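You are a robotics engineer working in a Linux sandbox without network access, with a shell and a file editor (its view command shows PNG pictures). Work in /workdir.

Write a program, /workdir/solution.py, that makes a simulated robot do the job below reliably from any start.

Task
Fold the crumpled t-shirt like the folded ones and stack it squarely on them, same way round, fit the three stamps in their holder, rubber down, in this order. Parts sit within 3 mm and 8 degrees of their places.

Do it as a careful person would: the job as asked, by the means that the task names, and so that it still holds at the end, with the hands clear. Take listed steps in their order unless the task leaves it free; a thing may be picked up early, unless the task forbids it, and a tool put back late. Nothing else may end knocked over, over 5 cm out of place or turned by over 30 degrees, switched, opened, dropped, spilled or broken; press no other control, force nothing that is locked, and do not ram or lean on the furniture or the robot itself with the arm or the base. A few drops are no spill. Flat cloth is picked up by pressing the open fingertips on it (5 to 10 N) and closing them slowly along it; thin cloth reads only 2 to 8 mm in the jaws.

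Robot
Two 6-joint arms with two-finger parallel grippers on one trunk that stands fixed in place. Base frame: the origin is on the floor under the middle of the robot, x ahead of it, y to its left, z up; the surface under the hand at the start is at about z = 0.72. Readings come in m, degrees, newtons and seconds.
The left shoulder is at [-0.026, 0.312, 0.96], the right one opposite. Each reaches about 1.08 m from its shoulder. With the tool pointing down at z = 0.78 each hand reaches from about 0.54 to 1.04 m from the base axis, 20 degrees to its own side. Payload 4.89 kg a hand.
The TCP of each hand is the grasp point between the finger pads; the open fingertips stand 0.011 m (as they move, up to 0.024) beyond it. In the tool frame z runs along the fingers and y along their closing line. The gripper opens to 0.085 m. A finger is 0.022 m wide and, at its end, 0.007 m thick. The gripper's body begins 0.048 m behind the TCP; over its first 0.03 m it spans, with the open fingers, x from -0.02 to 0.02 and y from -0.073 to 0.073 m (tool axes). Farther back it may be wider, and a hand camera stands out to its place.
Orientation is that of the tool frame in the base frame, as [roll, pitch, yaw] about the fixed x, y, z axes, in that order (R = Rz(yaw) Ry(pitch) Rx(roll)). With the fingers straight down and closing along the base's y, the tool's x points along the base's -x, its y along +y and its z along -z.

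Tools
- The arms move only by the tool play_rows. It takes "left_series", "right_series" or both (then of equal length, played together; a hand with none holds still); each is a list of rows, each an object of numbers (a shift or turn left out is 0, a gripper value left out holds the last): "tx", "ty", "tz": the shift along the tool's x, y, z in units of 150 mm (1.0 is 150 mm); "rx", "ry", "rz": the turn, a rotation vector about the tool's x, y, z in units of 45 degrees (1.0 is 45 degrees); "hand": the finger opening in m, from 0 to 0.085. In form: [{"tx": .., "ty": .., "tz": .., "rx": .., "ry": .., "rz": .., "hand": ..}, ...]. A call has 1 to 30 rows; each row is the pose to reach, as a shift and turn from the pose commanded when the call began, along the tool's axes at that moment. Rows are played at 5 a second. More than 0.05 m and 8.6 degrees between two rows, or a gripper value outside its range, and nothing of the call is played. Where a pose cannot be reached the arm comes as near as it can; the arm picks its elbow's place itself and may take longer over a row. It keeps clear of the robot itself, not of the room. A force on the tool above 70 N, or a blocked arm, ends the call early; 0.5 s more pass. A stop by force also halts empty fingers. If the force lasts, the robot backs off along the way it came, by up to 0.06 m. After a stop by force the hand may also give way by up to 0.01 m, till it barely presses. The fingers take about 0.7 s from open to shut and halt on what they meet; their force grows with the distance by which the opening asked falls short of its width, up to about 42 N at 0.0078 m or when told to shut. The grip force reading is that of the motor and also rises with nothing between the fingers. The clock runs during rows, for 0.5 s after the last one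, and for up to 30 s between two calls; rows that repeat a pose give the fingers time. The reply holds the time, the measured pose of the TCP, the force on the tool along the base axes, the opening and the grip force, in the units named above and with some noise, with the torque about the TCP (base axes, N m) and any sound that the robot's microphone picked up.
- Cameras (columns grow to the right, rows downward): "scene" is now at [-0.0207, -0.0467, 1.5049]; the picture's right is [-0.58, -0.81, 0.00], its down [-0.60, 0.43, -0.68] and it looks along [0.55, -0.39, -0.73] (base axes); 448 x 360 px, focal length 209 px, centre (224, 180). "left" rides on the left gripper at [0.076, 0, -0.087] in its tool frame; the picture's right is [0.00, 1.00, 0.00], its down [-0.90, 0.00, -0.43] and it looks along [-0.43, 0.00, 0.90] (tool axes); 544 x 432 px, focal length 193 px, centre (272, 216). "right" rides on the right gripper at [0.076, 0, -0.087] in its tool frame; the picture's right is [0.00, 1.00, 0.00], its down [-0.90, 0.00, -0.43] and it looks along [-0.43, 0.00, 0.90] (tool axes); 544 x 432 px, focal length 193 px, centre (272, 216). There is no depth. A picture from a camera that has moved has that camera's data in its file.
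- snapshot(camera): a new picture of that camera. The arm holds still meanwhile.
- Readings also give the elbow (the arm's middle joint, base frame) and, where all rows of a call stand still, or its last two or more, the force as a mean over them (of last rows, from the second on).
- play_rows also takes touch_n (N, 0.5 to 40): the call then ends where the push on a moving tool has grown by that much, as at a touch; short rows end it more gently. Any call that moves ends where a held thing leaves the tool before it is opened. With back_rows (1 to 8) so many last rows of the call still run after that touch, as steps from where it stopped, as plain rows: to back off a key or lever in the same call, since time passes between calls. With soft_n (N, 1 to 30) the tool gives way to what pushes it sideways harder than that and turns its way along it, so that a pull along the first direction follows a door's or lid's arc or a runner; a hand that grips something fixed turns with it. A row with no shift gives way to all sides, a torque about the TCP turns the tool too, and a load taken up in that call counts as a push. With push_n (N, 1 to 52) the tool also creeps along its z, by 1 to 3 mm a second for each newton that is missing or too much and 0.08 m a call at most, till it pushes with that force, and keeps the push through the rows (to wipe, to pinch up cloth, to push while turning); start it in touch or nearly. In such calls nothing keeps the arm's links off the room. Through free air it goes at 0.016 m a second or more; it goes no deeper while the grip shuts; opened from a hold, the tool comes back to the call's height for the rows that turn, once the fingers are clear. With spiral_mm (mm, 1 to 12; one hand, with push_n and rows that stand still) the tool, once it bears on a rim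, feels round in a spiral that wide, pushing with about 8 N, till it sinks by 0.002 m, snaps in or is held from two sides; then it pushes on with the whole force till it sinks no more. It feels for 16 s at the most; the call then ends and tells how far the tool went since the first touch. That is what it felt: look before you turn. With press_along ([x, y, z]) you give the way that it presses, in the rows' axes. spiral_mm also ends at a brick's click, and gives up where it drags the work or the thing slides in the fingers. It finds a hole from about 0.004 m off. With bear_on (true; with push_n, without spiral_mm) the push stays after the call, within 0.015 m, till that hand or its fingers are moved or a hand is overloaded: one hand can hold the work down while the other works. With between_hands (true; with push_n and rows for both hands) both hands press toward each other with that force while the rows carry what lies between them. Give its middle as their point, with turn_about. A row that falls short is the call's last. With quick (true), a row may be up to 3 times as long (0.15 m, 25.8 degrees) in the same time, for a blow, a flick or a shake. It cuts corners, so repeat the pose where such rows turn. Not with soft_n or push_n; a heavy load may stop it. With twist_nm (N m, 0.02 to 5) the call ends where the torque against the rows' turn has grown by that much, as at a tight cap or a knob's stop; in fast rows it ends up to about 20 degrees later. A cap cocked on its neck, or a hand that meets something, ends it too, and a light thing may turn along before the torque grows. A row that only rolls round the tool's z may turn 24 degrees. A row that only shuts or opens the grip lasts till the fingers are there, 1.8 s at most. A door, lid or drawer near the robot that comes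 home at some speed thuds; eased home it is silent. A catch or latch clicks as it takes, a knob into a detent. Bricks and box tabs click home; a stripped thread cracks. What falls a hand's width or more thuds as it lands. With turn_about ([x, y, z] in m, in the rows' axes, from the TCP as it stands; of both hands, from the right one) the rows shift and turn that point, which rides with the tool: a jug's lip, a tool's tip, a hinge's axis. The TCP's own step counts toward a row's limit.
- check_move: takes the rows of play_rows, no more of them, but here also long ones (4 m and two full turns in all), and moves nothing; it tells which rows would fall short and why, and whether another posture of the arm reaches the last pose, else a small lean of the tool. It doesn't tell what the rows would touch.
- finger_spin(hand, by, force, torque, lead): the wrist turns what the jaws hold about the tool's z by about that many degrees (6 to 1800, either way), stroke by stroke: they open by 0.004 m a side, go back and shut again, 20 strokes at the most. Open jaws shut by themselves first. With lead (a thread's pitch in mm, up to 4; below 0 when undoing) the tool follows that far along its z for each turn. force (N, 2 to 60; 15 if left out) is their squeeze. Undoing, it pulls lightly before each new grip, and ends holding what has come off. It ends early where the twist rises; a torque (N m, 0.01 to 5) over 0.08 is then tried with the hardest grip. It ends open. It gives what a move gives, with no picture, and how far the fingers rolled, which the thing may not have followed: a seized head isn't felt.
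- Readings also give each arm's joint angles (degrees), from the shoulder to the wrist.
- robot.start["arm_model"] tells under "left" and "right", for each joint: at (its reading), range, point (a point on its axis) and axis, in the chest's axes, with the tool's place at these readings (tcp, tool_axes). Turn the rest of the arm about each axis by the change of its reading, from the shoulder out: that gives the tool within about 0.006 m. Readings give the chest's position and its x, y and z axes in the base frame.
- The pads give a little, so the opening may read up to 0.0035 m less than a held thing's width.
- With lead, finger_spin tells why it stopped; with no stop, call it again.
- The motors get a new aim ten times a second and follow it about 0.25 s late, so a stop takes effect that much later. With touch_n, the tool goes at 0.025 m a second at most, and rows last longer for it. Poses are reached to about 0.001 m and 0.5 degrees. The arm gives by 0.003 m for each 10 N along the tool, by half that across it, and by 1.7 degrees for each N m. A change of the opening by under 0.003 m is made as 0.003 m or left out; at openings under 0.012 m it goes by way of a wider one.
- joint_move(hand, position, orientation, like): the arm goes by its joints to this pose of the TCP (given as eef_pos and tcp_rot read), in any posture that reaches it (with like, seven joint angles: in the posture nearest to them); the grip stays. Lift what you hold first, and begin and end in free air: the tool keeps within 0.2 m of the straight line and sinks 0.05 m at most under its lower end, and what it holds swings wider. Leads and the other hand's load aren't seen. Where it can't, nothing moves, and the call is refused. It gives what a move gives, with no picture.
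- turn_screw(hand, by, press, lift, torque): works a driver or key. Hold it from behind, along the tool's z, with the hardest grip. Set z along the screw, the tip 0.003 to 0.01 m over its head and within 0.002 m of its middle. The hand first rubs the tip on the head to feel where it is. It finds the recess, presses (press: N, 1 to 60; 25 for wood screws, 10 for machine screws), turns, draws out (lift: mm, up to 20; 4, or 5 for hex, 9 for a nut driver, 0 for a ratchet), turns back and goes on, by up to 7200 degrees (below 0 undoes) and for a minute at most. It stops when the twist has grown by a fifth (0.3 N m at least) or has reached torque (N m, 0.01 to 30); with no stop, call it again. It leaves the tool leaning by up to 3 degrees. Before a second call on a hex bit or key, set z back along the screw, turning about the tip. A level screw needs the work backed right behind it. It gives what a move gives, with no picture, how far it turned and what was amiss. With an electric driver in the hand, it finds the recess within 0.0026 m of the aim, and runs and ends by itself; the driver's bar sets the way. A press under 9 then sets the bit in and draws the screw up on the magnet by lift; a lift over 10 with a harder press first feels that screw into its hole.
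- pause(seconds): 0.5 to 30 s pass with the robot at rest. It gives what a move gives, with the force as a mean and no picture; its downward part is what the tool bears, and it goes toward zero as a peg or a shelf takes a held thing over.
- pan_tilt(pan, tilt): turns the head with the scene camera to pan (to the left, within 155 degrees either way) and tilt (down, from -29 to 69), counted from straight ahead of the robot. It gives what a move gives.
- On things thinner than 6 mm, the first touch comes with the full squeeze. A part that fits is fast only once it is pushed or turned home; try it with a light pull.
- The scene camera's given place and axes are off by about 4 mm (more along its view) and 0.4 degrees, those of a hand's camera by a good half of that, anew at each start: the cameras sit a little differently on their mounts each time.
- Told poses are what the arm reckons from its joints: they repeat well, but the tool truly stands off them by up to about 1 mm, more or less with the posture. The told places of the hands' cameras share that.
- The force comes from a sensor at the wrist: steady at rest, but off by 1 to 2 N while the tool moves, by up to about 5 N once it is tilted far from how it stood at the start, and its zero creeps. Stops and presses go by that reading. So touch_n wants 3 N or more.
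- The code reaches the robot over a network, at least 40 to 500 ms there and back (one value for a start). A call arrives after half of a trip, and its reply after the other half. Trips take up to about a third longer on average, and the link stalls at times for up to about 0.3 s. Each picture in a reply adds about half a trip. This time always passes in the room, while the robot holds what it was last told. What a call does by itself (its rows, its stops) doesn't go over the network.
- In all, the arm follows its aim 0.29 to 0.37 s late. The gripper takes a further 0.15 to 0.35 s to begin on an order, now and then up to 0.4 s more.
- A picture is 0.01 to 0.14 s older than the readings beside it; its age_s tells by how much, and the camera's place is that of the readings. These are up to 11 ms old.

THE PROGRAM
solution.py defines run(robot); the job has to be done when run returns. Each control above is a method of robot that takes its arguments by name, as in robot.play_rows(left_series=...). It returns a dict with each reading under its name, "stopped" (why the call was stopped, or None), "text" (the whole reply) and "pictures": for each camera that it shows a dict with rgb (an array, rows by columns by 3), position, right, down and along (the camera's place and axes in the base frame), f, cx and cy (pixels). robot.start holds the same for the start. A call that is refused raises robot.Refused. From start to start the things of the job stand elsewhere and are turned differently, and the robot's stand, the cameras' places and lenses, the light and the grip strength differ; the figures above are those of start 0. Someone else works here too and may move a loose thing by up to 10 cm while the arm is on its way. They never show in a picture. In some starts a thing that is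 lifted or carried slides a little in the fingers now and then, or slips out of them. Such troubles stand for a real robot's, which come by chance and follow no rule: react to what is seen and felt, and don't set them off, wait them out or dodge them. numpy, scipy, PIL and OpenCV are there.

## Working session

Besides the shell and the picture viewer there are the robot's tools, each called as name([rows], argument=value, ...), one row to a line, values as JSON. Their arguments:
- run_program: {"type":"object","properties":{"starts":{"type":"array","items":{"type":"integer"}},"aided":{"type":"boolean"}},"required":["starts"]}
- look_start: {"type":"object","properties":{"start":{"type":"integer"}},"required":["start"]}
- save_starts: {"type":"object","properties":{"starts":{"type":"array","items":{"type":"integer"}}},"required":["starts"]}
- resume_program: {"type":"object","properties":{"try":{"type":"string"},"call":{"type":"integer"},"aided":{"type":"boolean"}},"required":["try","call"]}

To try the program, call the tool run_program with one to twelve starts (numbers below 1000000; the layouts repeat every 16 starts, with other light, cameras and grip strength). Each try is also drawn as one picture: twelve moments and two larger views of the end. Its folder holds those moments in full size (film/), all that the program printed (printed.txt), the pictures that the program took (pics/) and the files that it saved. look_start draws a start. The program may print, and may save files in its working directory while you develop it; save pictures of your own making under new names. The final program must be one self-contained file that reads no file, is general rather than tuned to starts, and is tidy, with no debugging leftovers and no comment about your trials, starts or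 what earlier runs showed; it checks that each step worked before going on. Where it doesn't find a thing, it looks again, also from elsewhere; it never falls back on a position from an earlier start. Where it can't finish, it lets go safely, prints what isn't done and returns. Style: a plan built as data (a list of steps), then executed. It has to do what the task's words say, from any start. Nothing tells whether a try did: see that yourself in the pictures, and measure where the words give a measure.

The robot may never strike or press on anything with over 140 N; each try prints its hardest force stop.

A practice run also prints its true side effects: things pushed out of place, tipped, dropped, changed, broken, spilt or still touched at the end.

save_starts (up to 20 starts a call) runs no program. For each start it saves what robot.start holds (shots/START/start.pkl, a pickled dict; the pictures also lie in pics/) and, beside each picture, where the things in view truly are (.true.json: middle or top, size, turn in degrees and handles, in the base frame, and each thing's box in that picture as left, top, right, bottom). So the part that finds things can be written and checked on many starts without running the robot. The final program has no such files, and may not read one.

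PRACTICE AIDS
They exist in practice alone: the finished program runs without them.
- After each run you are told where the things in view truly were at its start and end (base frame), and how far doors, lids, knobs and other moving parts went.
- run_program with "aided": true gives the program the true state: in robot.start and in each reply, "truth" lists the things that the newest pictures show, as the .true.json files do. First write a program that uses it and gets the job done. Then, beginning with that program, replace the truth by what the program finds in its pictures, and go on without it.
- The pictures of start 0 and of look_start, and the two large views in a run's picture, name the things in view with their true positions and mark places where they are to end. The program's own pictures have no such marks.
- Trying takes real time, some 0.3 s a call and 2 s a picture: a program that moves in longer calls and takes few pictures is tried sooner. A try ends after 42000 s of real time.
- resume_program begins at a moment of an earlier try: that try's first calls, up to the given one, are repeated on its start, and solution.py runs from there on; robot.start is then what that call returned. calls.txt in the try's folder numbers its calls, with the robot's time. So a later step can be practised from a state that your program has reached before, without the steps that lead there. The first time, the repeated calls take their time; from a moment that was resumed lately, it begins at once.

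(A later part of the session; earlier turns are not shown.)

```bash
cd /workdir && wc -l src/*.py dev/*.py && ls runs | tail
```

```text
   282 src/a_base.py
   125 src/b_see.py
    90 src/c_parts.py
   154 src/c_shirt.py
    76 src/d_room.py
   141 src/e_ways.py
   112 src/f_worker.py
    92 src/g_find.py
   168 src/h_spread.py
   151 src/i_fold.py
    82 src/j_stamps.py
    40 src/k_plan.py
    71 dev/dbg.py
    18 dev/e1.py
     9 dev/e2.py
    40 dev/e3.py
    28 dev/e4.py
   163 dev/e5.py
    18 dev/e6.py
    22 dev/lib.py
    76 dev/lib0.py
    64 dev/mock.py
    14 dev/mont.py
    20 dev/vw.py
  2056 total
009_start10
009_start11
009_start13
009_start14
009_start3
009_start4
009_start5
009_start6
009_start8
009_start9
```

```bash
cd /workdir && cat src/a_base.py src/b_see.py
```

```text
import contextlib
import itertools
from collections import Counter, namedtuple

import cv2
import numpy as np
from scipy import ndimage
from scipy.spatial import cKDTree
from scipy.spatial.transform import Rotation

HANDS = ("left", "right")
TABLE_Z = 0.72
OPEN = 0.085


class Setback(Exception):
    """An action did not work out; the scene has to be looked at anew."""


class Spoilt(Setback):
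    """What earlier steps had achieved is lost."""


# ---------------------------------------------------------------- geometry

def vec(*numbers):
    return np.array(numbers, float)


def norm(v):
    return np.linalg.norm(v, axis=-1)


def unit(v):
    v = np.asarray(v, float)
    return v / np.maximum(norm(v), 1e-9)[..., None]


def heading(degrees):
    angle = np.radians(degrees)
    return np.stack([np.cos(angle), np.sin(angle)], -1)


def bearing(v):
    v = np.asarray(v)
    return np.degrees(np.arctan2(v[..., 1], v[..., 0]))


def wrap(degrees, period=360.0):
    return (degrees + period / 2) % period - period / 2


def turned(points, degrees):
    points = np.asarray(points, float)
    c, s = np.cos(np.radians(degrees)), np.sin(np.radians(degrees))
    x, y = points[..., 0], points[..., 1]
    return np.stack([c * x - s * y, s * x + c * y], -1)


def placed(points, place):
    """Points of a flat thing's own frame in the base frame; place is (x, y, degrees)."""
    place = np.asarray(place, float)
    return turned(points, place[..., 2]) + place[..., :2]


def unplaced(points, place):
    return turned(np.asarray(points) - place[:2], -place[2])


def other(hand):
    return HANDS[hand == "left"]


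# ---------------------------------------------------------------- the arms' build
# A pose is (x, y, z, yaw, lean x, lean y). At yaw 0 the fingers close along the base's y;
# the lean, in degrees, is the way in which they point off the vertical.

SIDE = {"left": 1.0, "right": -1.0}
ARM_FOOT = {hand: vec(0.06, 0.42 * SIDE[hand]) for hand in HANDS}
SHOULDER_Z, UPPER_ARM, FOREARM = 0.96, 0.425, 0.392
WRIST_ASIDE, WRIST_AHEAD, TOOL_LENGTH = 0.134, 0.1, 0.242
STRETCH_LIMIT = 0.80
STRETCH_LEAST = 0.165
ROLL_LIMIT = 160.0


def pose(xy, z, yaw=0.0, lean=(0.0, 0.0)):
    xy, lean = np.asarray(xy, float), np.asarray(lean, float)
    return np.stack(np.broadcast_arrays(xy[..., 0], xy[..., 1], z, yaw, lean[..., 0], lean[..., 1]), -1)


def raised(p, by):
    return p + vec(0, 0, by, 0, 0, 0)


def tool_axes(p):
    tilt = Rotation.from_rotvec([p[5], -p[4], 0], degrees=True)
    return (tilt * Rotation.from_euler("z", p[3], degrees=True)).as_matrix() @ np.diag([-1.0, 1.0, -1.0])


def pointing(p):
    tilt = np.radians(norm(p[..., 4:]))[..., None]
    return np.concatenate([unit(p[..., 4:]) * np.sin(tilt), -np.cos(tilt)], -1)


def fingertip(gap):
    """How far the fingertips stand beyond the TCP at this opening."""
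    return 0.011 + 0.94 * (np.sqrt(0.05715 ** 2 - (gap / 2 - 0.005) ** 2) - 0.0431)


Posture = namedtuple("Posture", "stretch swing joints")


def posture(hand, p):
    """How far the arm is stretched and swung at poses p, and its joints from the TCP to the elbow."""
    along = pointing(p)
    wrist = p[..., :3] - TOOL_LENGTH * along
    out = wrist[..., :2] - ARM_FOOT[hand]
    swing = bearing(out) + SIDE[hand] * np.degrees(np.arcsin(WRIST_ASIDE / np.maximum(norm(out), WRIST_ASIDE)))
    level = np.zeros(np.shape(swing) + (1,))
    aside = np.concatenate([heading(swing - 90 * SIDE[hand]), level], -1)
    knuckle = wrist - WRIST_AHEAD * SIDE[hand] * unit(np.cross(aside, along))
    forearm_end = knuckle - WRIST_ASIDE * aside
    shoulder = np.append(ARM_FOOT[hand], SHOULDER_Z)
    stretch = norm(forearm_end - shoulder)
    line = unit(forearm_end - shoulder)
    ahead = np.minimum((stretch ** 2 + UPPER_ARM ** 2 - FOREARM ** 2) / (2 * stretch), UPPER_ARM)[..., None]
    elbow = shoulder + ahead * line + np.sqrt(UPPER_ARM ** 2 - ahead ** 2) * SIDE[hand] * np.cross(aside, line)
    return Posture(stretch, swing, np.stack([p[..., :3], wrist, knuckle, forearm_end, elbow], -2))


def within_reach(hand, p):
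    """The poses p, leaning outwards as far as it takes to reach them."""
    p = np.array(p, float)
    outwards = unit(p[..., :2] - ARM_FOOT[hand])
    for _ in range(20):
        short = (posture(hand, p).stretch > STRETCH_LIMIT - 0.01) & (np.sum(p[..., 4:] * outwards, -1) < 55)
        if not np.any(short):
            break
        p[..., 4:] += 5.0 * outwards * short[..., None]
    return p


def roll(hand, p):
    """The last joint's turn from the middle of its range."""
    return p[..., 3] - posture(hand, p).swing


def arm_balls(hand, p):
    """Middles and radii of balls that cover the gripper, its camera and the arm up to the elbow."""
    joints = posture(hand, p).joints
    spots = [(0, 0.0, 0.02), (0, 0.3, 0.05), (0, 0.6, 0.05), (0, 1.0, 0.06), (1, 1.0, 0.06), (2, 0.5, 0.06),
             (2, 1.0, 0.06), (3, 0.25, 0.055), (3, 0.5, 0.055), (3, 0.75, 0.06), (3, 1.0, 0.08)]
    middles = [joints[..., i, :] * (1 - t) + joints[..., i + 1, :] * t for i, t, _ in spots]
    along = pointing(p)
    back = np.concatenate([-heading(p[..., 3]), np.zeros(p.shape[:-1] + (1,))], -1)
    back = unit(back - along * np.sum(back * along, -1, keepdims=True))
    middles.append(p[..., :3] - 0.095 * along + 0.076 * back)
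    return np.stack(middles, -2), vec(*[radius for _, _, radius in spots], 0.035)


def arms_apart(left, right):
    (a, ra), (b, rb) = arm_balls("left", left), arm_balls("right", right)
    return (norm(a[..., :, None, :] - b[..., None, :, :]) - ra[:, None] - rb).min((-1, -2))


# ---------------------------------------------------------------- moving

ROW_TIME = 0.2
FAST, BRISK, GENTLE, CREEP = 0.55, 0.35, 0.2, 0.06

Leg = namedtuple("Leg", "poses speed gaps", defaults=(FAST, {}))


def grip_leg(hands, gap):
    return Leg({}, gaps={hand: gap for hand in hands})


class Arms:
    """Plays legs of motion, given as poses in the base frame, and keeps the newest readings."""

    def __init__(self, robot):
        self.robot = robot
        self.readings = robot.start

    def call(self, control, **arguments):
        try:
            reply = getattr(self.robot, control)(**arguments)
        except self.robot.Refused as refusal:
            raise Setback(f"{control} was refused: {refusal}") from refusal
        if "left_eef_pos" in reply:
            self.readings = reply
        return reply

    def snapshot(self, camera):
        return self.call("snapshot", camera=camera)["pictures"][camera]

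    def gap(self, hand):
        return self.readings[hand + "_finger_gap"]

    def force(self, hand):
        return vec(*self.readings[hand + "_contact_force"])

    def pose(self, hand):
        position = self.readings[hand + "_eef_pos"]
        axes = Rotation.from_euler("xyz", self.readings[hand + "_tcp_rot"], degrees=True).as_matrix()
        lean = unit(axes[:2, 2]) * np.degrees(np.arctan2(norm(axes[:2, 2]), -axes[2, 2]))
        upright = Rotation.from_rotvec([-lean[1], lean[0], 0], degrees=True).as_matrix() @ axes
        p = pose(position[:2], position[2], bearing(-upright[:2, 0]), lean)
        p[3] += wrap(roll(hand, p)) - roll(hand, p)
        return p

    def aim(self, hand):
        """The pose that the hand is told to hold: where it is, plus what the arm gives under a push."""
        push = self.force(hand)[2]
        return raised(self.pose(hand), -0.0003 * push if push > 3 else 0.0)

    def rows(self, legs, quick):
        """The legs as rows for each hand; motion eases in and out wherever the hands rest."""
        hands = [hand for hand in HANDS if any(hand in leg.poses or hand in leg.gaps for leg in legs)]
        first = np.array([self.aim(hand) for hand in hands])
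        here, stations = first, []
        for moving, group in itertools.groupby(legs, lambda leg: bool(leg.poses)):
            group = list(group)
            if not moving:
                stations += [(here, leg.gaps) for leg in group]
                continue
            knots, times = [here], [0.0]
            for leg in group:
                here = np.array([leg.poses.get(hand, p) for hand, p in zip(hands, here)])
                change = here - knots[-1]
                turn = (abs(change[:, 3]) + norm(change[:, 4:])).max() / (110.0 if quick else 40.0)
                times.append(times[-1] + max(norm(change[:, :3]).max() / leg.speed, turn, 1e-3))
                knots.append(here)
            paces = np.ones(int(np.ceil(times[-1] / ROW_TIME + 1.1)))
            paces[0], paces[-1] = 0.55, 0.35
            for time in np.cumsum(paces) / paces.sum() * times[-1]:
                i = min(np.searchsorted(times, time), len(group)) - 1
                share = (time - times[i]) / (times[i + 1] - times[i])
                gaps = {hand: gap for leg in group[:i + 1] for hand, gap in leg.gaps.items()}
                stations.append((knots[i] + share * (knots[i + 1] - knots[i]), gaps))
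        series = {}
        for k, hand in enumerate(hands):
            axes = tool_axes(first[k])
            series[hand + "_series"] = []
            for poses, gaps in stations:
                shift = axes.T @ (poses[k, :3] - first[k, :3]) / 0.15
                turn = Rotation.from_matrix(axes.T @ tool_axes(poses[k])).as_rotvec(degrees=True) / 45
                row = dict(zip(("tx", "ty", "tz", "rx", "ry", "rz"), np.round([*shift, *turn], 6).tolist()))
                if hand in gaps:
                    row["hand"] = float(gaps[hand])
                series[hand + "_series"].append(row)
        return series

    def play(self, *legs, **options):
        """Plays the legs in one call where they fit into one, and returns the last reply."""
        series = self.rows(legs, quick=not options)
        count = len(next(iter(series.values())))
        if count > 30:
            if len(legs) == 1:
                halfway = {hand: (self.pose(hand) + p) / 2 for hand, p in legs[0].poses.items()}
                legs = (legs[0]._replace(poses=halfway), legs[0])
            reply = self.play(*legs[:len(legs) // 2], **options)
            return reply if cut_short(reply) else self.play(*legs[len(legs) // 2:], **options)
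        if not options and any(long_rows(rows) for rows in series.values()):
            options = {"quick": True}
        return self.call("play_rows", **series, **options)

    def move(self, *legs):
        reply = self.play(*legs)
        if cut_short(reply):
            raise Setback(f"a move ended early ({reply['stopped'] or 'out of reach'})")


def long_rows(rows):
    steps = np.diff([[0.0] * 6] + [list(row.values())[:6] for row in rows], axis=0)
    return norm(steps[:, :3]).max() * 0.15 > 0.049 or norm(steps[:, 3:]).max() * 45 > 8.4


def cut_short(reply):
    return bool(reply["stopped"]) or "out of reach" in reply["text"]


# ---------------------------------------------------------------- seeing

class Grid:
    """A square-celled map of the table's plane: rows run along x, columns along y."""

    def __init__(self, low, high, cell):
        self.low, self.cell = np.asarray(low, float), cell
        axes = [np.arange(a, b, cell) for a, b in zip(low, high)]
        self.points = np.stack(np.meshgrid(*axes, indexing="ij"), -1)

    def read(self, values, points, outside=0.0):
        index = np.moveaxis((np.asarray(points) - self.low) / self.cell, -1, 0)
        found = ndimage.map_coordinates(np.asarray(values, np.float32), index.reshape(2, -1), order=1, cval=outside)
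        return found.reshape(index.shape[1:])

    def depth(self, mask):
        """Distance to the mask's border: positive inside, negative outside."""
        inside, outside = (cv2.distanceTransform(m.astype(np.uint8), cv2.DIST_L2, 5) for m in (mask, ~mask))
        return (np.minimum(inside, 1e4) - np.minimum(outside, 1e4) + np.where(mask, -0.5, 0.5)) * self.cell

    def grown(self, mask, by):
        return self.depth(mask) > -by

    def opened(self, mask, by):
        return mask & self.grown(self.depth(mask) > by, by + self.cell)

    def closed(self, mask, by):
        return ~self.opened(~mask, by)

    def ring(self, mask, inner, outer):
        return abs(self.depth(mask) + (inner + outer) / 2) < (outer - inner) / 2

    def area(self, mask):
        return mask.sum() * self.cell ** 2

    def outline(self, mask, spacing=0.004):
        contours, _ = cv2.findContours(mask.astype(np.uint8), cv2.RETR_EXTERNAL, cv2.CHAIN_APPROX_NONE)
        ring = max(contours, key=cv2.contourArea)[:, 0, ::-1] * self.cell + self.low
        points, normals = resampled(ndimage.gaussian_filter1d(ring, 1.0, axis=0, mode="wrap"), spacing)
        return points + normals * self.cell / 2, normals


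def resampled(ring, spacing):
    """Evenly spaced points round a closed line, anticlockwise, and their outward normals."""
    following = np.roll(ring, -1, axis=0)
    if np.sum(ring[:, 0] * following[:, 1] - ring[:, 1] * following[:, 0]) < 0:
        ring = ring[::-1]
    ring = np.vstack([ring, ring[:1]])
    run = np.append(0, np.cumsum(norm(np.diff(ring, axis=0))))
    at = np.linspace(0, run[-1], max(8, int(run[-1] / spacing)), endpoint=False)
    points = np.stack([np.interp(at, run, ring[:, k]) for k in (0, 1)], -1)
    return points, turned(unit(np.roll(points, -1, axis=0) - np.roll(points, 1, axis=0)), -90)


def project(picture, xy, z):
    offset = np.concatenate([xy, np.broadcast_to(z, xy.shape[:-1])[..., None]], -1) - picture["position"]
    depth = np.maximum(offset @ picture["along"], 1e-4)
    return (picture["cx"] - 0.5 + picture["f"] * (offset @ picture["right"]) / depth,
            picture["cy"] - 0.5 + picture["f"] * (offset @ picture["down"]) / depth)


class View:
    """A picture laid on one level, as if seen from straight above. A hand's gap masks its fingers."""

    def __init__(self, picture, grid, z, gap=None):
        self.picture, self.grid, self.z = picture, grid, z
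        self.u, self.v = u, v = project(picture, grid.points, z)
        rows, columns = picture["rgb"].shape[:2]
        self.seen = (u > 1) & (v > 1) & (u < columns - 2) & (v < rows - 2)
        if gap is not None:
            aside, below = abs(u - picture["cx"]) / picture["f"], (v - picture["cy"]) / picture["f"]
            finger = 4.0 * gap - 0.05
            self.seen &= ~((below > 0.05) & (aside > finger) & (aside < finger + 0.37))
            self.seen &= ~((below > 0.31) & (aside > finger)) & (below < 0.62)
        self.rgb = self.laid(cv2.GaussianBlur(np.asarray(picture["rgb"], np.float32), (0, 0), 0.6))
        red, green, blue = np.moveaxis(np.log(self.rgb + 4), -1, 0)
        self.light, self.red_blue, self.red_green, self.green_blue = green, red - blue, red - green, green - blue

    def laid(self, image):
        return cv2.remap(image, self.u.astype(np.float32), self.v.astype(np.float32), cv2.INTER_LINEAR)

    def blue(self):
        return self.seen & (self.red_blue < -0.17) & (self.green_blue < 0.07)

    def red(self):
        return self.seen & (self.red_green > 0.45) & (self.green_blue < 0.35)

    def green(self):
        return self.seen & (self.red_green < -0.08) & (self.green_blue > 0.16)

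    def yellow(self):
        return self.seen & (self.green_blue - 1.5 * self.red_green > 0.3) & (self.red_green > -0.05)

    def orange(self):
        return self.seen & (self.red_green > 0.3) & (self.green_blue > 0.42) & (self.red_blue > 0.88)

    def wooden(self):
        return self.seen & (self.red_blue > 0.47)

    def plain(self):
        """Wide, even stretches that are neither cloth, nor floor, nor the robot's dark base."""
        shades = cv2.GaussianBlur(np.log(np.asarray(self.picture["rgb"], np.float32) + 10), (0, 0), 1.5)
        shades = np.dstack([shades[..., 1], 1.5 * (shades[..., 0] - shades[..., 2])])
        slope = np.sqrt(np.sum(np.square(np.gradient(shades, axis=(0, 1))), (0, 3)))
        even = self.seen & (self.laid(slope) < 0.015) & ~self.blue() & ~self.wooden()
        even &= self.light > np.percentile(np.append(self.light[self.seen], 0), 90) - 0.85
        return joined(blobs(self.grid, self.grid.opened(even, 0.012), 0.03), self.grid)


def blobs(grid, mask, least_area=0.0):
    """The mask's connected parts, the largest first."""
    labels, _ = ndimage.label(mask)
    areas = np.bincount(labels.ravel())[1:] * grid.cell ** 2
    return [labels == i + 1 for i in np.argsort(-areas) if areas[i] >= least_area]


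def joined(pieces, grid):
    return sum(pieces, np.zeros(grid.points.shape[:2], bool))


def box_round(points):
    """The place of the smallest rectangle round the points, with its x along the short side."""
    middle, size, angle = cv2.minAreaRect(np.float32(points * 1000))
    return vec(*np.divide(middle, 1000), angle + 90 * (size[0] > size[1]))
```

```bash
cd /workdir && cat src/c_parts.py src/c_shirt.py src/d_room.py
```

```text
# ---------------------------------------------------------------- the stamps and their holder
# The holder's own x runs across it. A stamp's own x lies the same way when it sits in its pocket.

def rectangle(length, width):
    return resampled(np.array([(1, 1), (-1, 1), (-1, -1), (1, -1)]) * (length / 2, width / 2), 0.002)


def circle(width):
    return resampled(heading(np.arange(0, 360, 5)) * width / 2, 0.002)


Stamp = namedtuple("Stamp", "name mark shape widths symmetry pocket")
STAMPS = (Stamp("square", View.red, rectangle(0.044, 0.044), {0: 0.044, 90: 0.044}, 90, vec(0, 0.075)),
          Stamp("round", View.yellow, circle(0.048), dict.fromkeys(range(0, 180, 15), 0.048), 15, vec(0, -0.005)),
          Stamp("oblong", View.green, rectangle(0.056, 0.03), {0: 0.03, 90: 0.056}, 180, vec(0, -0.08)))
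STAMP_HEIGHT = 0.032
HOLDER_SIZE = vec(0.0755, 0.2235)
RIM_Z, POCKET_Z = 0.732, 0.724


def aligned(shape, grid, mask, place, reaches=(0.015, 0.01, 0.006, 0.004, 0.003, 0.002, 0.002)):
    """The shape moved onto the mask's outline: its place, its scale and the share of it that fits."""
    own, own_normals = shape
    outline, outline_normals = grid.outline(mask, 0.001)
    tree = cKDTree(np.hstack([outline, 0.004 * outline_normals]))
    place, scale = np.array(place, float), 1.0
    for reach in reaches:
        arms, normals = turned(own * scale, place[2]), turned(own_normals, place[2])
        distance, index = tree.query(np.hstack([place[:2] + arms, 0.004 * normals]))
        weights = np.maximum(1 - (distance / reach) ** 2, 0)
        misses = np.sum((outline[index] - place[:2] - arms) * normals, -1)
        slopes = np.column_stack([normals, np.sum(turned(arms, 90) * normals, -1), np.sum(arms * normals, -1)])
        weighted = slopes.T * weights
        step = np.linalg.solve(weighted @ slopes + np.diag([0.1, 0.1, 1e-3, 2e-3]), weighted @ misses)
        place += vec(*step[:2], np.degrees(step[2]))
        scale *= 1 + step[3]
    return place, scale, np.mean(distance < 0.002)


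def holder_in(view, near):
    """The holder's place, either way round."""
    grid = view.grid
    pieces = blobs(grid, grid.opened(view.orange(), 0.002), 0.004)
    if pieces:
        mask = min(pieces, key=lambda piece: norm(grid.points[piece] - near).min())
        place, scale, share = aligned(rectangle(*HOLDER_SIZE), grid, mask, box_round(grid.points[mask]))
        if share > 0.45 and abs(scale - 1) < 0.05:
            return place
    raise Setback("the holder is not in view")


def pockets_matched(view, place):
    """The holder's place, turned the way round in which the pockets' rims lie on edges in the picture."""
    shades = cv2.GaussianBlur(view.light, (0, 0), 2.0)
    edges = np.hypot(*np.gradient(shades))
    rims = np.vstack([stamp.shape[0] + 0.001 * stamp.shape[1] + stamp.pocket for stamp in STAMPS])
    return max((place, place + (0, 0, 180)), key=lambda way: np.sqrt(view.grid.read(edges, placed(rims, way))).mean())


def marks_in(view, stamp):
    """The places where the stamp's mark shows on wood."""
    grid, wood = view.grid, view.wooden() & ~view.red() & ~view.orange()
    marks = blobs(grid, grid.opened(stamp.mark(view), 0.001), 0.00004)[:20]
    return [grid.points[mark].mean(0) for mark in marks
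            if grid.area(mark) < 0.0012 and wood[grid.ring(mark, 0.003, 0.007)].mean() > 0.6]


def mark_near(view, stamp, near, within):
    for mark in marks_in(view, stamp):
        if norm(mark - near) < within:
            return mark
    raise Setback(f"the {stamp.name} stamp is not where it was seen")


def stamp_in(view, stamp, near):
    """The stamp's place, from the outline of its top."""
    grid, middle = view.grid, mark_near(view, stamp, near, 0.04)
    distance, mark = norm(grid.points - middle), stamp.mark(view)
    wood = (distance < 0.019) & ~grid.grown(mark, 0.002) & view.wooden()
    top = view.seen & (view.red_blue > np.median(view.red_blue[wood]) - 0.22)
    top &= view.red_green < np.median(view.red_green[wood]) + 0.13
    top = ndimage.binary_fill_holes(top | grid.grown(mark & (distance < 0.018), 0.001) | (distance < 0.01))
    top = min(blobs(grid, grid.opened(top & (distance < 0.042), 0.003)), key=lambda piece: distance[piece].min())
    fits = [aligned(stamp.shape, grid, top, (*middle, angle)) for angle in range(0, stamp.symmetry, 30)]
    place, scale, share = max(fits, key=lambda fit: fit[2])
    if share < 0.5 or abs(scale - 1) > 0.12:
        raise Setback(f"the {stamp.name} stamp's outline is unclear")
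    return place


# ---------------------------------------------------------------- the shirt
# The shirt's own frame: the origin is the top of the collar, and x points from the hem to the collar.

SHIRT_LENGTH, SHIRT_AREA = 0.425, 0.138
PACKET_LENGTH, PACKET_WIDTH = 0.215, 0.184
PRINT_X = -0.144
NECKLINE = [(-0.012, 0.0), (-0.009, 0.025), (0.0, 0.048), (-0.012, 0.056)]
OPEN_SIDE = NECKLINE + [(-0.046, 0.133), (-0.105, 0.238), (-0.196, 0.197), (-0.18, 0.155), (-SHIRT_LENGTH, 0.148)]
FOLDED_SIDE = NECKLINE + [(-0.028, PACKET_WIDTH / 2), (-SHIRT_LENGTH, 0.085)]
PACKET_SIDE = FOLDED_SIDE[:-1] + [(-PACKET_LENGTH, 0.088)]


def pattern(left, right, keep=lambda x, y: x < 1):
    """Points and normals of the outline with these two sides, or of the part of it that is kept."""
    points, normals = resampled(np.vstack([left, np.multiply(right[:0:-1], (1, -1))]), 0.008)
    return points[keep(*points.T)], normals[keep(*points.T)]


def sleeveless(x, y):
    return (x < -0.22) | (abs(y) < 0.115)


FLAT = pattern(OPEN_SIDE, OPEN_SIDE)
HEM = pattern(OPEN_SIDE, OPEN_SIDE, lambda x, y: x < -0.32)
SHOULDERS = pattern(OPEN_SIDE, OPEN_SIDE, lambda x, y: (x > -0.07) & (abs(y) < 0.16))
CUFF = pattern(OPEN_SIDE, OPEN_SIDE, lambda x, y: (y > 0.165) & (0.91 * y - 0.41 * x > 0.228))
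BODY = pattern(OPEN_SIDE, OPEN_SIDE, sleeveless)
HALF_OPEN = pattern(FOLDED_SIDE, OPEN_SIDE, sleeveless)
STRIP = pattern(FOLDED_SIDE, FOLDED_SIDE)
PACKET = pattern(PACKET_SIDE, PACKET_SIDE)

Print = namedtuple("Print", "middle collarwards")


def rigid_fit(own, found, weights):
    a, b = (np.average(points, axis=0, weights=weights) for points in (own, found))
    moments = ((own - a) * weights[:, None]).T @ (found - b)
    angle = np.degrees(np.arctan2(moments[0, 1] - moments[1, 0], np.trace(moments)))
    return vec(*(b - turned(a, angle)), angle)


def nearness(a, b):
    return np.exp(-norm(a[:, None] - b[None]) ** 2 / (2 * 0.08 ** 2))


class Fit:
    """A pattern laid on the cloth's outline, and bent a little to follow it."""

    def __init__(self, cloth, shape, place):
        tree = cKDTree(np.hstack([cloth.outline, 0.02 * cloth.normals]))
        self.place, self.own = np.array(place, float), shape[0]
        self.pull = np.zeros_like(self.own)
        kernel = nearness(self.own, self.own)
        for reach, bend in [(0.035, False)] * 3 + [(0.022, False)] * 4 + [(0.025, True)] * 4 + [(0.017, True)] * 3:
            normals = turned(shape[1], self.place[2])
            distance, index = tree.query(np.hstack([self.at(self.own), 0.02 * normals]))
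            weights = np.maximum(1 - (distance / reach) ** 2, 0) + 1e-6
            if bend:
                misses = cloth.outline[index] - placed(self.own, self.place)
                self.pull = np.linalg.solve(kernel + np.diag(0.7 / weights), misses)
            else:
                self.place = rigid_fit(self.own, cloth.outline[index], weights)
        self.share = np.mean(np.clip(2 - distance / 0.007, 0, 1))

    def at(self, own):
        own = np.asarray(own, float)
        return placed(own, self.place) + (nearness(own.reshape(-1, 2), self.own) @ self.pull).reshape(own.shape)


class Cloth:
    """The largest piece of blue cloth in a view, with its print."""

    def __init__(self, view, ignore=False):
        self.view, self.grid = view, view.grid
        grid = self.grid
        pieces = blobs(grid, grid.opened(view.blue() & ~np.asarray(ignore), 0.003), 0.008)
        if not pieces:
            raise Setback("the shirt is not in view")
        self.print, printed = self.find_print(pieces[0])
        self.mask = ndimage.binary_fill_holes(blobs(grid, pieces[0] | printed)[0])
        self.points, self.area = grid.points[self.mask], grid.area(self.mask)
        self.middle = self.points.mean(0)
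        self.outline, self.normals = grid.outline(self.mask)
        self.whole = grid.area(grid.grown(self.mask, 0.005) & ~view.seen) < 0.0002

    def find_print(self, blue):
        """The print (heart, flower and leaf in a row), if its heart shows, and the cells that it covers."""
        grid, view = self.grid, self.view
        marks = ndimage.binary_fill_holes(grid.closed(blue, 0.06)) & ~blue & view.seen
        hearts = blobs(grid, marks & view.red(), 0.0003)
        if not hearts:
            return None, np.zeros_like(blue)
        heart = grid.points[hearts[0]].mean(0)
        marks &= norm(grid.points - heart) < 0.125
        marks &= grid.grown(grid.opened(marks, 0.004), 0.006)
        beside = marks & ~grid.grown(hearts[0], 0.005) & (view.green() | (norm(grid.points - heart) < 0.08))
        if grid.area(beside) < 0.0002:
            return None, marks
        across = unit(grid.points[beside].mean(0) - heart)
        return Print(heart + 0.049 * across, turned(across, 90)), marks

    def find(self, shape, angles=range(-180, 180, 5)):
        """The best fit of a pattern anywhere on the outline."""
        own, own_angles = shape[0], bearing(shape[1])
        centre, cell = own.mean(0), 0.008
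        low, guesses = self.middle - 0.5, []
        for angle in angles:
            i, j = np.nonzero(abs(wrap(bearing(self.normals)[:, None] - own_angles - angle)) < 15)
            spots = self.outline[i] - turned(own[j] - centre, angle)
            hits = np.zeros((126, 126, len(own)), bool)
            hits[(*np.clip((spots - low) / cell, 0, 125).astype(int).T, j)] = True
            votes = ndimage.maximum_filter(hits, (2, 2, 1)).sum(-1)
            peak = np.unravel_index(votes.argmax(), votes.shape)
            guesses.append((votes.max(), vec(*(low + cell * np.array(peak) - turned(centre, angle)), angle)))
        guesses.sort(key=lambda guess: -guess[0])
        return max((Fit(self, shape, place) for _, place in guesses[:12]), key=lambda fit: fit.share)

    def packet(self):
        """The fit of the folded shirt's outline, print up, or None."""
        if self.print:
            origin = self.print.middle - PRINT_X * self.print.collarwards
            return Fit(self, PACKET, (*origin, bearing(self.print.collarwards)))

    def tips(self):
        """The points of the outline that stand out from the cloth's bulk, the farthest out first."""
        depth = self.grid.depth(self.mask)
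        out = -self.grid.read(self.grid.depth(depth > 0.6 * depth.max()), self.outline)
        peaks = np.flatnonzero(out == ndimage.maximum_filter1d(out, 15, mode="wrap"))
        return self.outline[peaks[np.argsort(-out[peaks])]]

    def ends(self):
        """The two ends of a drawn-out shirt; where the print shows, those on the collar's side."""
        spans = norm(self.outline[:, None] - self.outline)
        ends = self.outline[list(np.unravel_index(spans.argmax(), spans.shape))]
        along = unit(ends[0] - ends[1])
        aside = turned(along, 90)
        if self.print and abs(aside @ self.print.collarwards) > 0.6:
            aside *= 0.6 * np.sign(aside @ self.print.collarwards)
            ends = self.outline[[np.argmax(self.outline @ (way * along + aside)) for way in (1, -1)]]
        return ends

    def edge(self, near, inwards, within=0.03):
        """Where the cloth begins on the line through near."""
        line = near + np.arange(-within, within, 0.001)[:, None] * inwards
        on = self.grid.read(self.mask, line) > 0.5
        return line[np.argmax(on)] if on.any() and not on[0] else near

    def nearest(self, point):
        return self.outline[norm(self.outline - point).argmin()]

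    def inwards(self, point):
        return unit(self.points[norm(self.points - point) < 0.045].mean(0) - point)


# ---------------------------------------------------------------- the room

ROOM_GRID = Grid((0.1, -1.3), (1.3, 1.3), 0.008)
TALL_Z = 1.0
PILE_Z = 0.762


def hull(mask):
    filled = np.zeros(mask.shape, np.uint8)
    if mask.any():
        cv2.fillConvexPoly(filled, cv2.convexHull(np.int32(np.argwhere(mask)[:, ::-1])), 1)
    return filled > 0


class Room:
    """Where the tables are clear, where tall things stand and where shirts and the holder may lie."""

    def __init__(self, views):
        self.grid = grid = ROOM_GRID
        plain, seen = [view.plain() for view in views], sum(view.seen for view in views)

        def agreed(colour):
            return sum(colour(view) for view in views) >= np.maximum(1, 0.55 * seen)

        self.table = grid.opened(grid.grown(sum(plain) >= np.clip(seen, 1, 2), 0.021), 0.04)
        self.shirts = self.on_table(grid.closed(agreed(View.blue), 0.02), 0.01)
        self.holders = self.on_table(grid.closed(agreed(View.orange), 0.01), 0.004)
        shirts, holders = joined(self.shirts, grid), joined(self.holders, grid)
        bare = [mask & self.table | view.blue() & grid.grown(shirts, 0.05) for view, mask in zip(views, plain)]
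        self.tall_distance = -grid.depth(self.tall(views, bare) & ~grid.grown(shirts | holders, 0.05))
        self.litter = agreed(View.wooden) & ~grid.grown(shirts, 0.01)
        self.clear_depth = None

    def on_table(self, mask, least_area):
        pieces = [ndimage.binary_fill_holes(piece) for piece in blobs(self.grid, mask, least_area)]
        return [piece for piece in pieces if self.table[self.grid.ring(piece, 0.03, 0.12)].mean() > 0.15]

    def tall(self, views, bare):
        """Places behind clear table over which no camera sees through to bare table."""
        grid, solid = self.grid, np.zeros_like(self.table)
        for z in (0.86, 0.94):
            through = np.zeros_like(solid)
            for view, mask in zip(views, bare):
                eye = vec(*view.picture["position"])
                behind = eye[:2] + (grid.points - eye[:2]) * (eye[2] - TABLE_Z) / (eye[2] - z)
                through |= grid.read(grid.grown(mask, 0.015), behind) > 0.5
            solid |= ~through
        nearer = [grid.points - unit(grid.points) * step for step in np.arange(0.05, 0.4, 0.05)]
        solid = grid.opened(solid & ~self.table & (grid.read(self.table, nearer).max(0) > 0.5), 0.012)
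        return joined(blobs(grid, solid, 0.007), grid)

    def settle(self, pile, heap):
        """Counts the table under the crumpled shirt as clear, but not that round the pile and small things."""
        grid = self.grid
        under_heap = grid.grown(heap, 0.07) & hull(self.table & grid.grown(heap, 0.2))
        self.clear_depth = grid.depth((self.table | under_heap) & ~grid.grown(pile | self.litter, 0.015))

    def middle(self, piece):
        return self.grid.points[piece].mean(0)

    def clearance(self, points):
        return self.grid.read(self.clear_depth, points, -1.0)

    def places(self, footprint, count):
        """Places at which a flat shape lies on clear table, and its margin at each."""
        spots = self.grid.points[::2, ::2][self.clear_depth[::2, ::2] > 0.08]
        spots = spots[np.max([norm(spots - foot) for foot in ARM_FOOT.values()], 0) < 1.0]
        angles = np.arange(-180, 180, 10.0)
        origins = spots[:, None] - turned((footprint.min(0) + footprint.max(0)) / 2, angles)
        places = np.dstack([origins, np.broadcast_to(angles, origins.shape[:2])]).reshape(-1, 3)
        margins = self.clearance(placed(footprint, places[:, None])).min(-1)
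        scatter = np.random.default_rng(0).uniform(0, 0.03, len(places))
        best = np.argsort(-np.minimum(margins, 0.03) - scatter)[:count]
        return places[best], margins[best]
```

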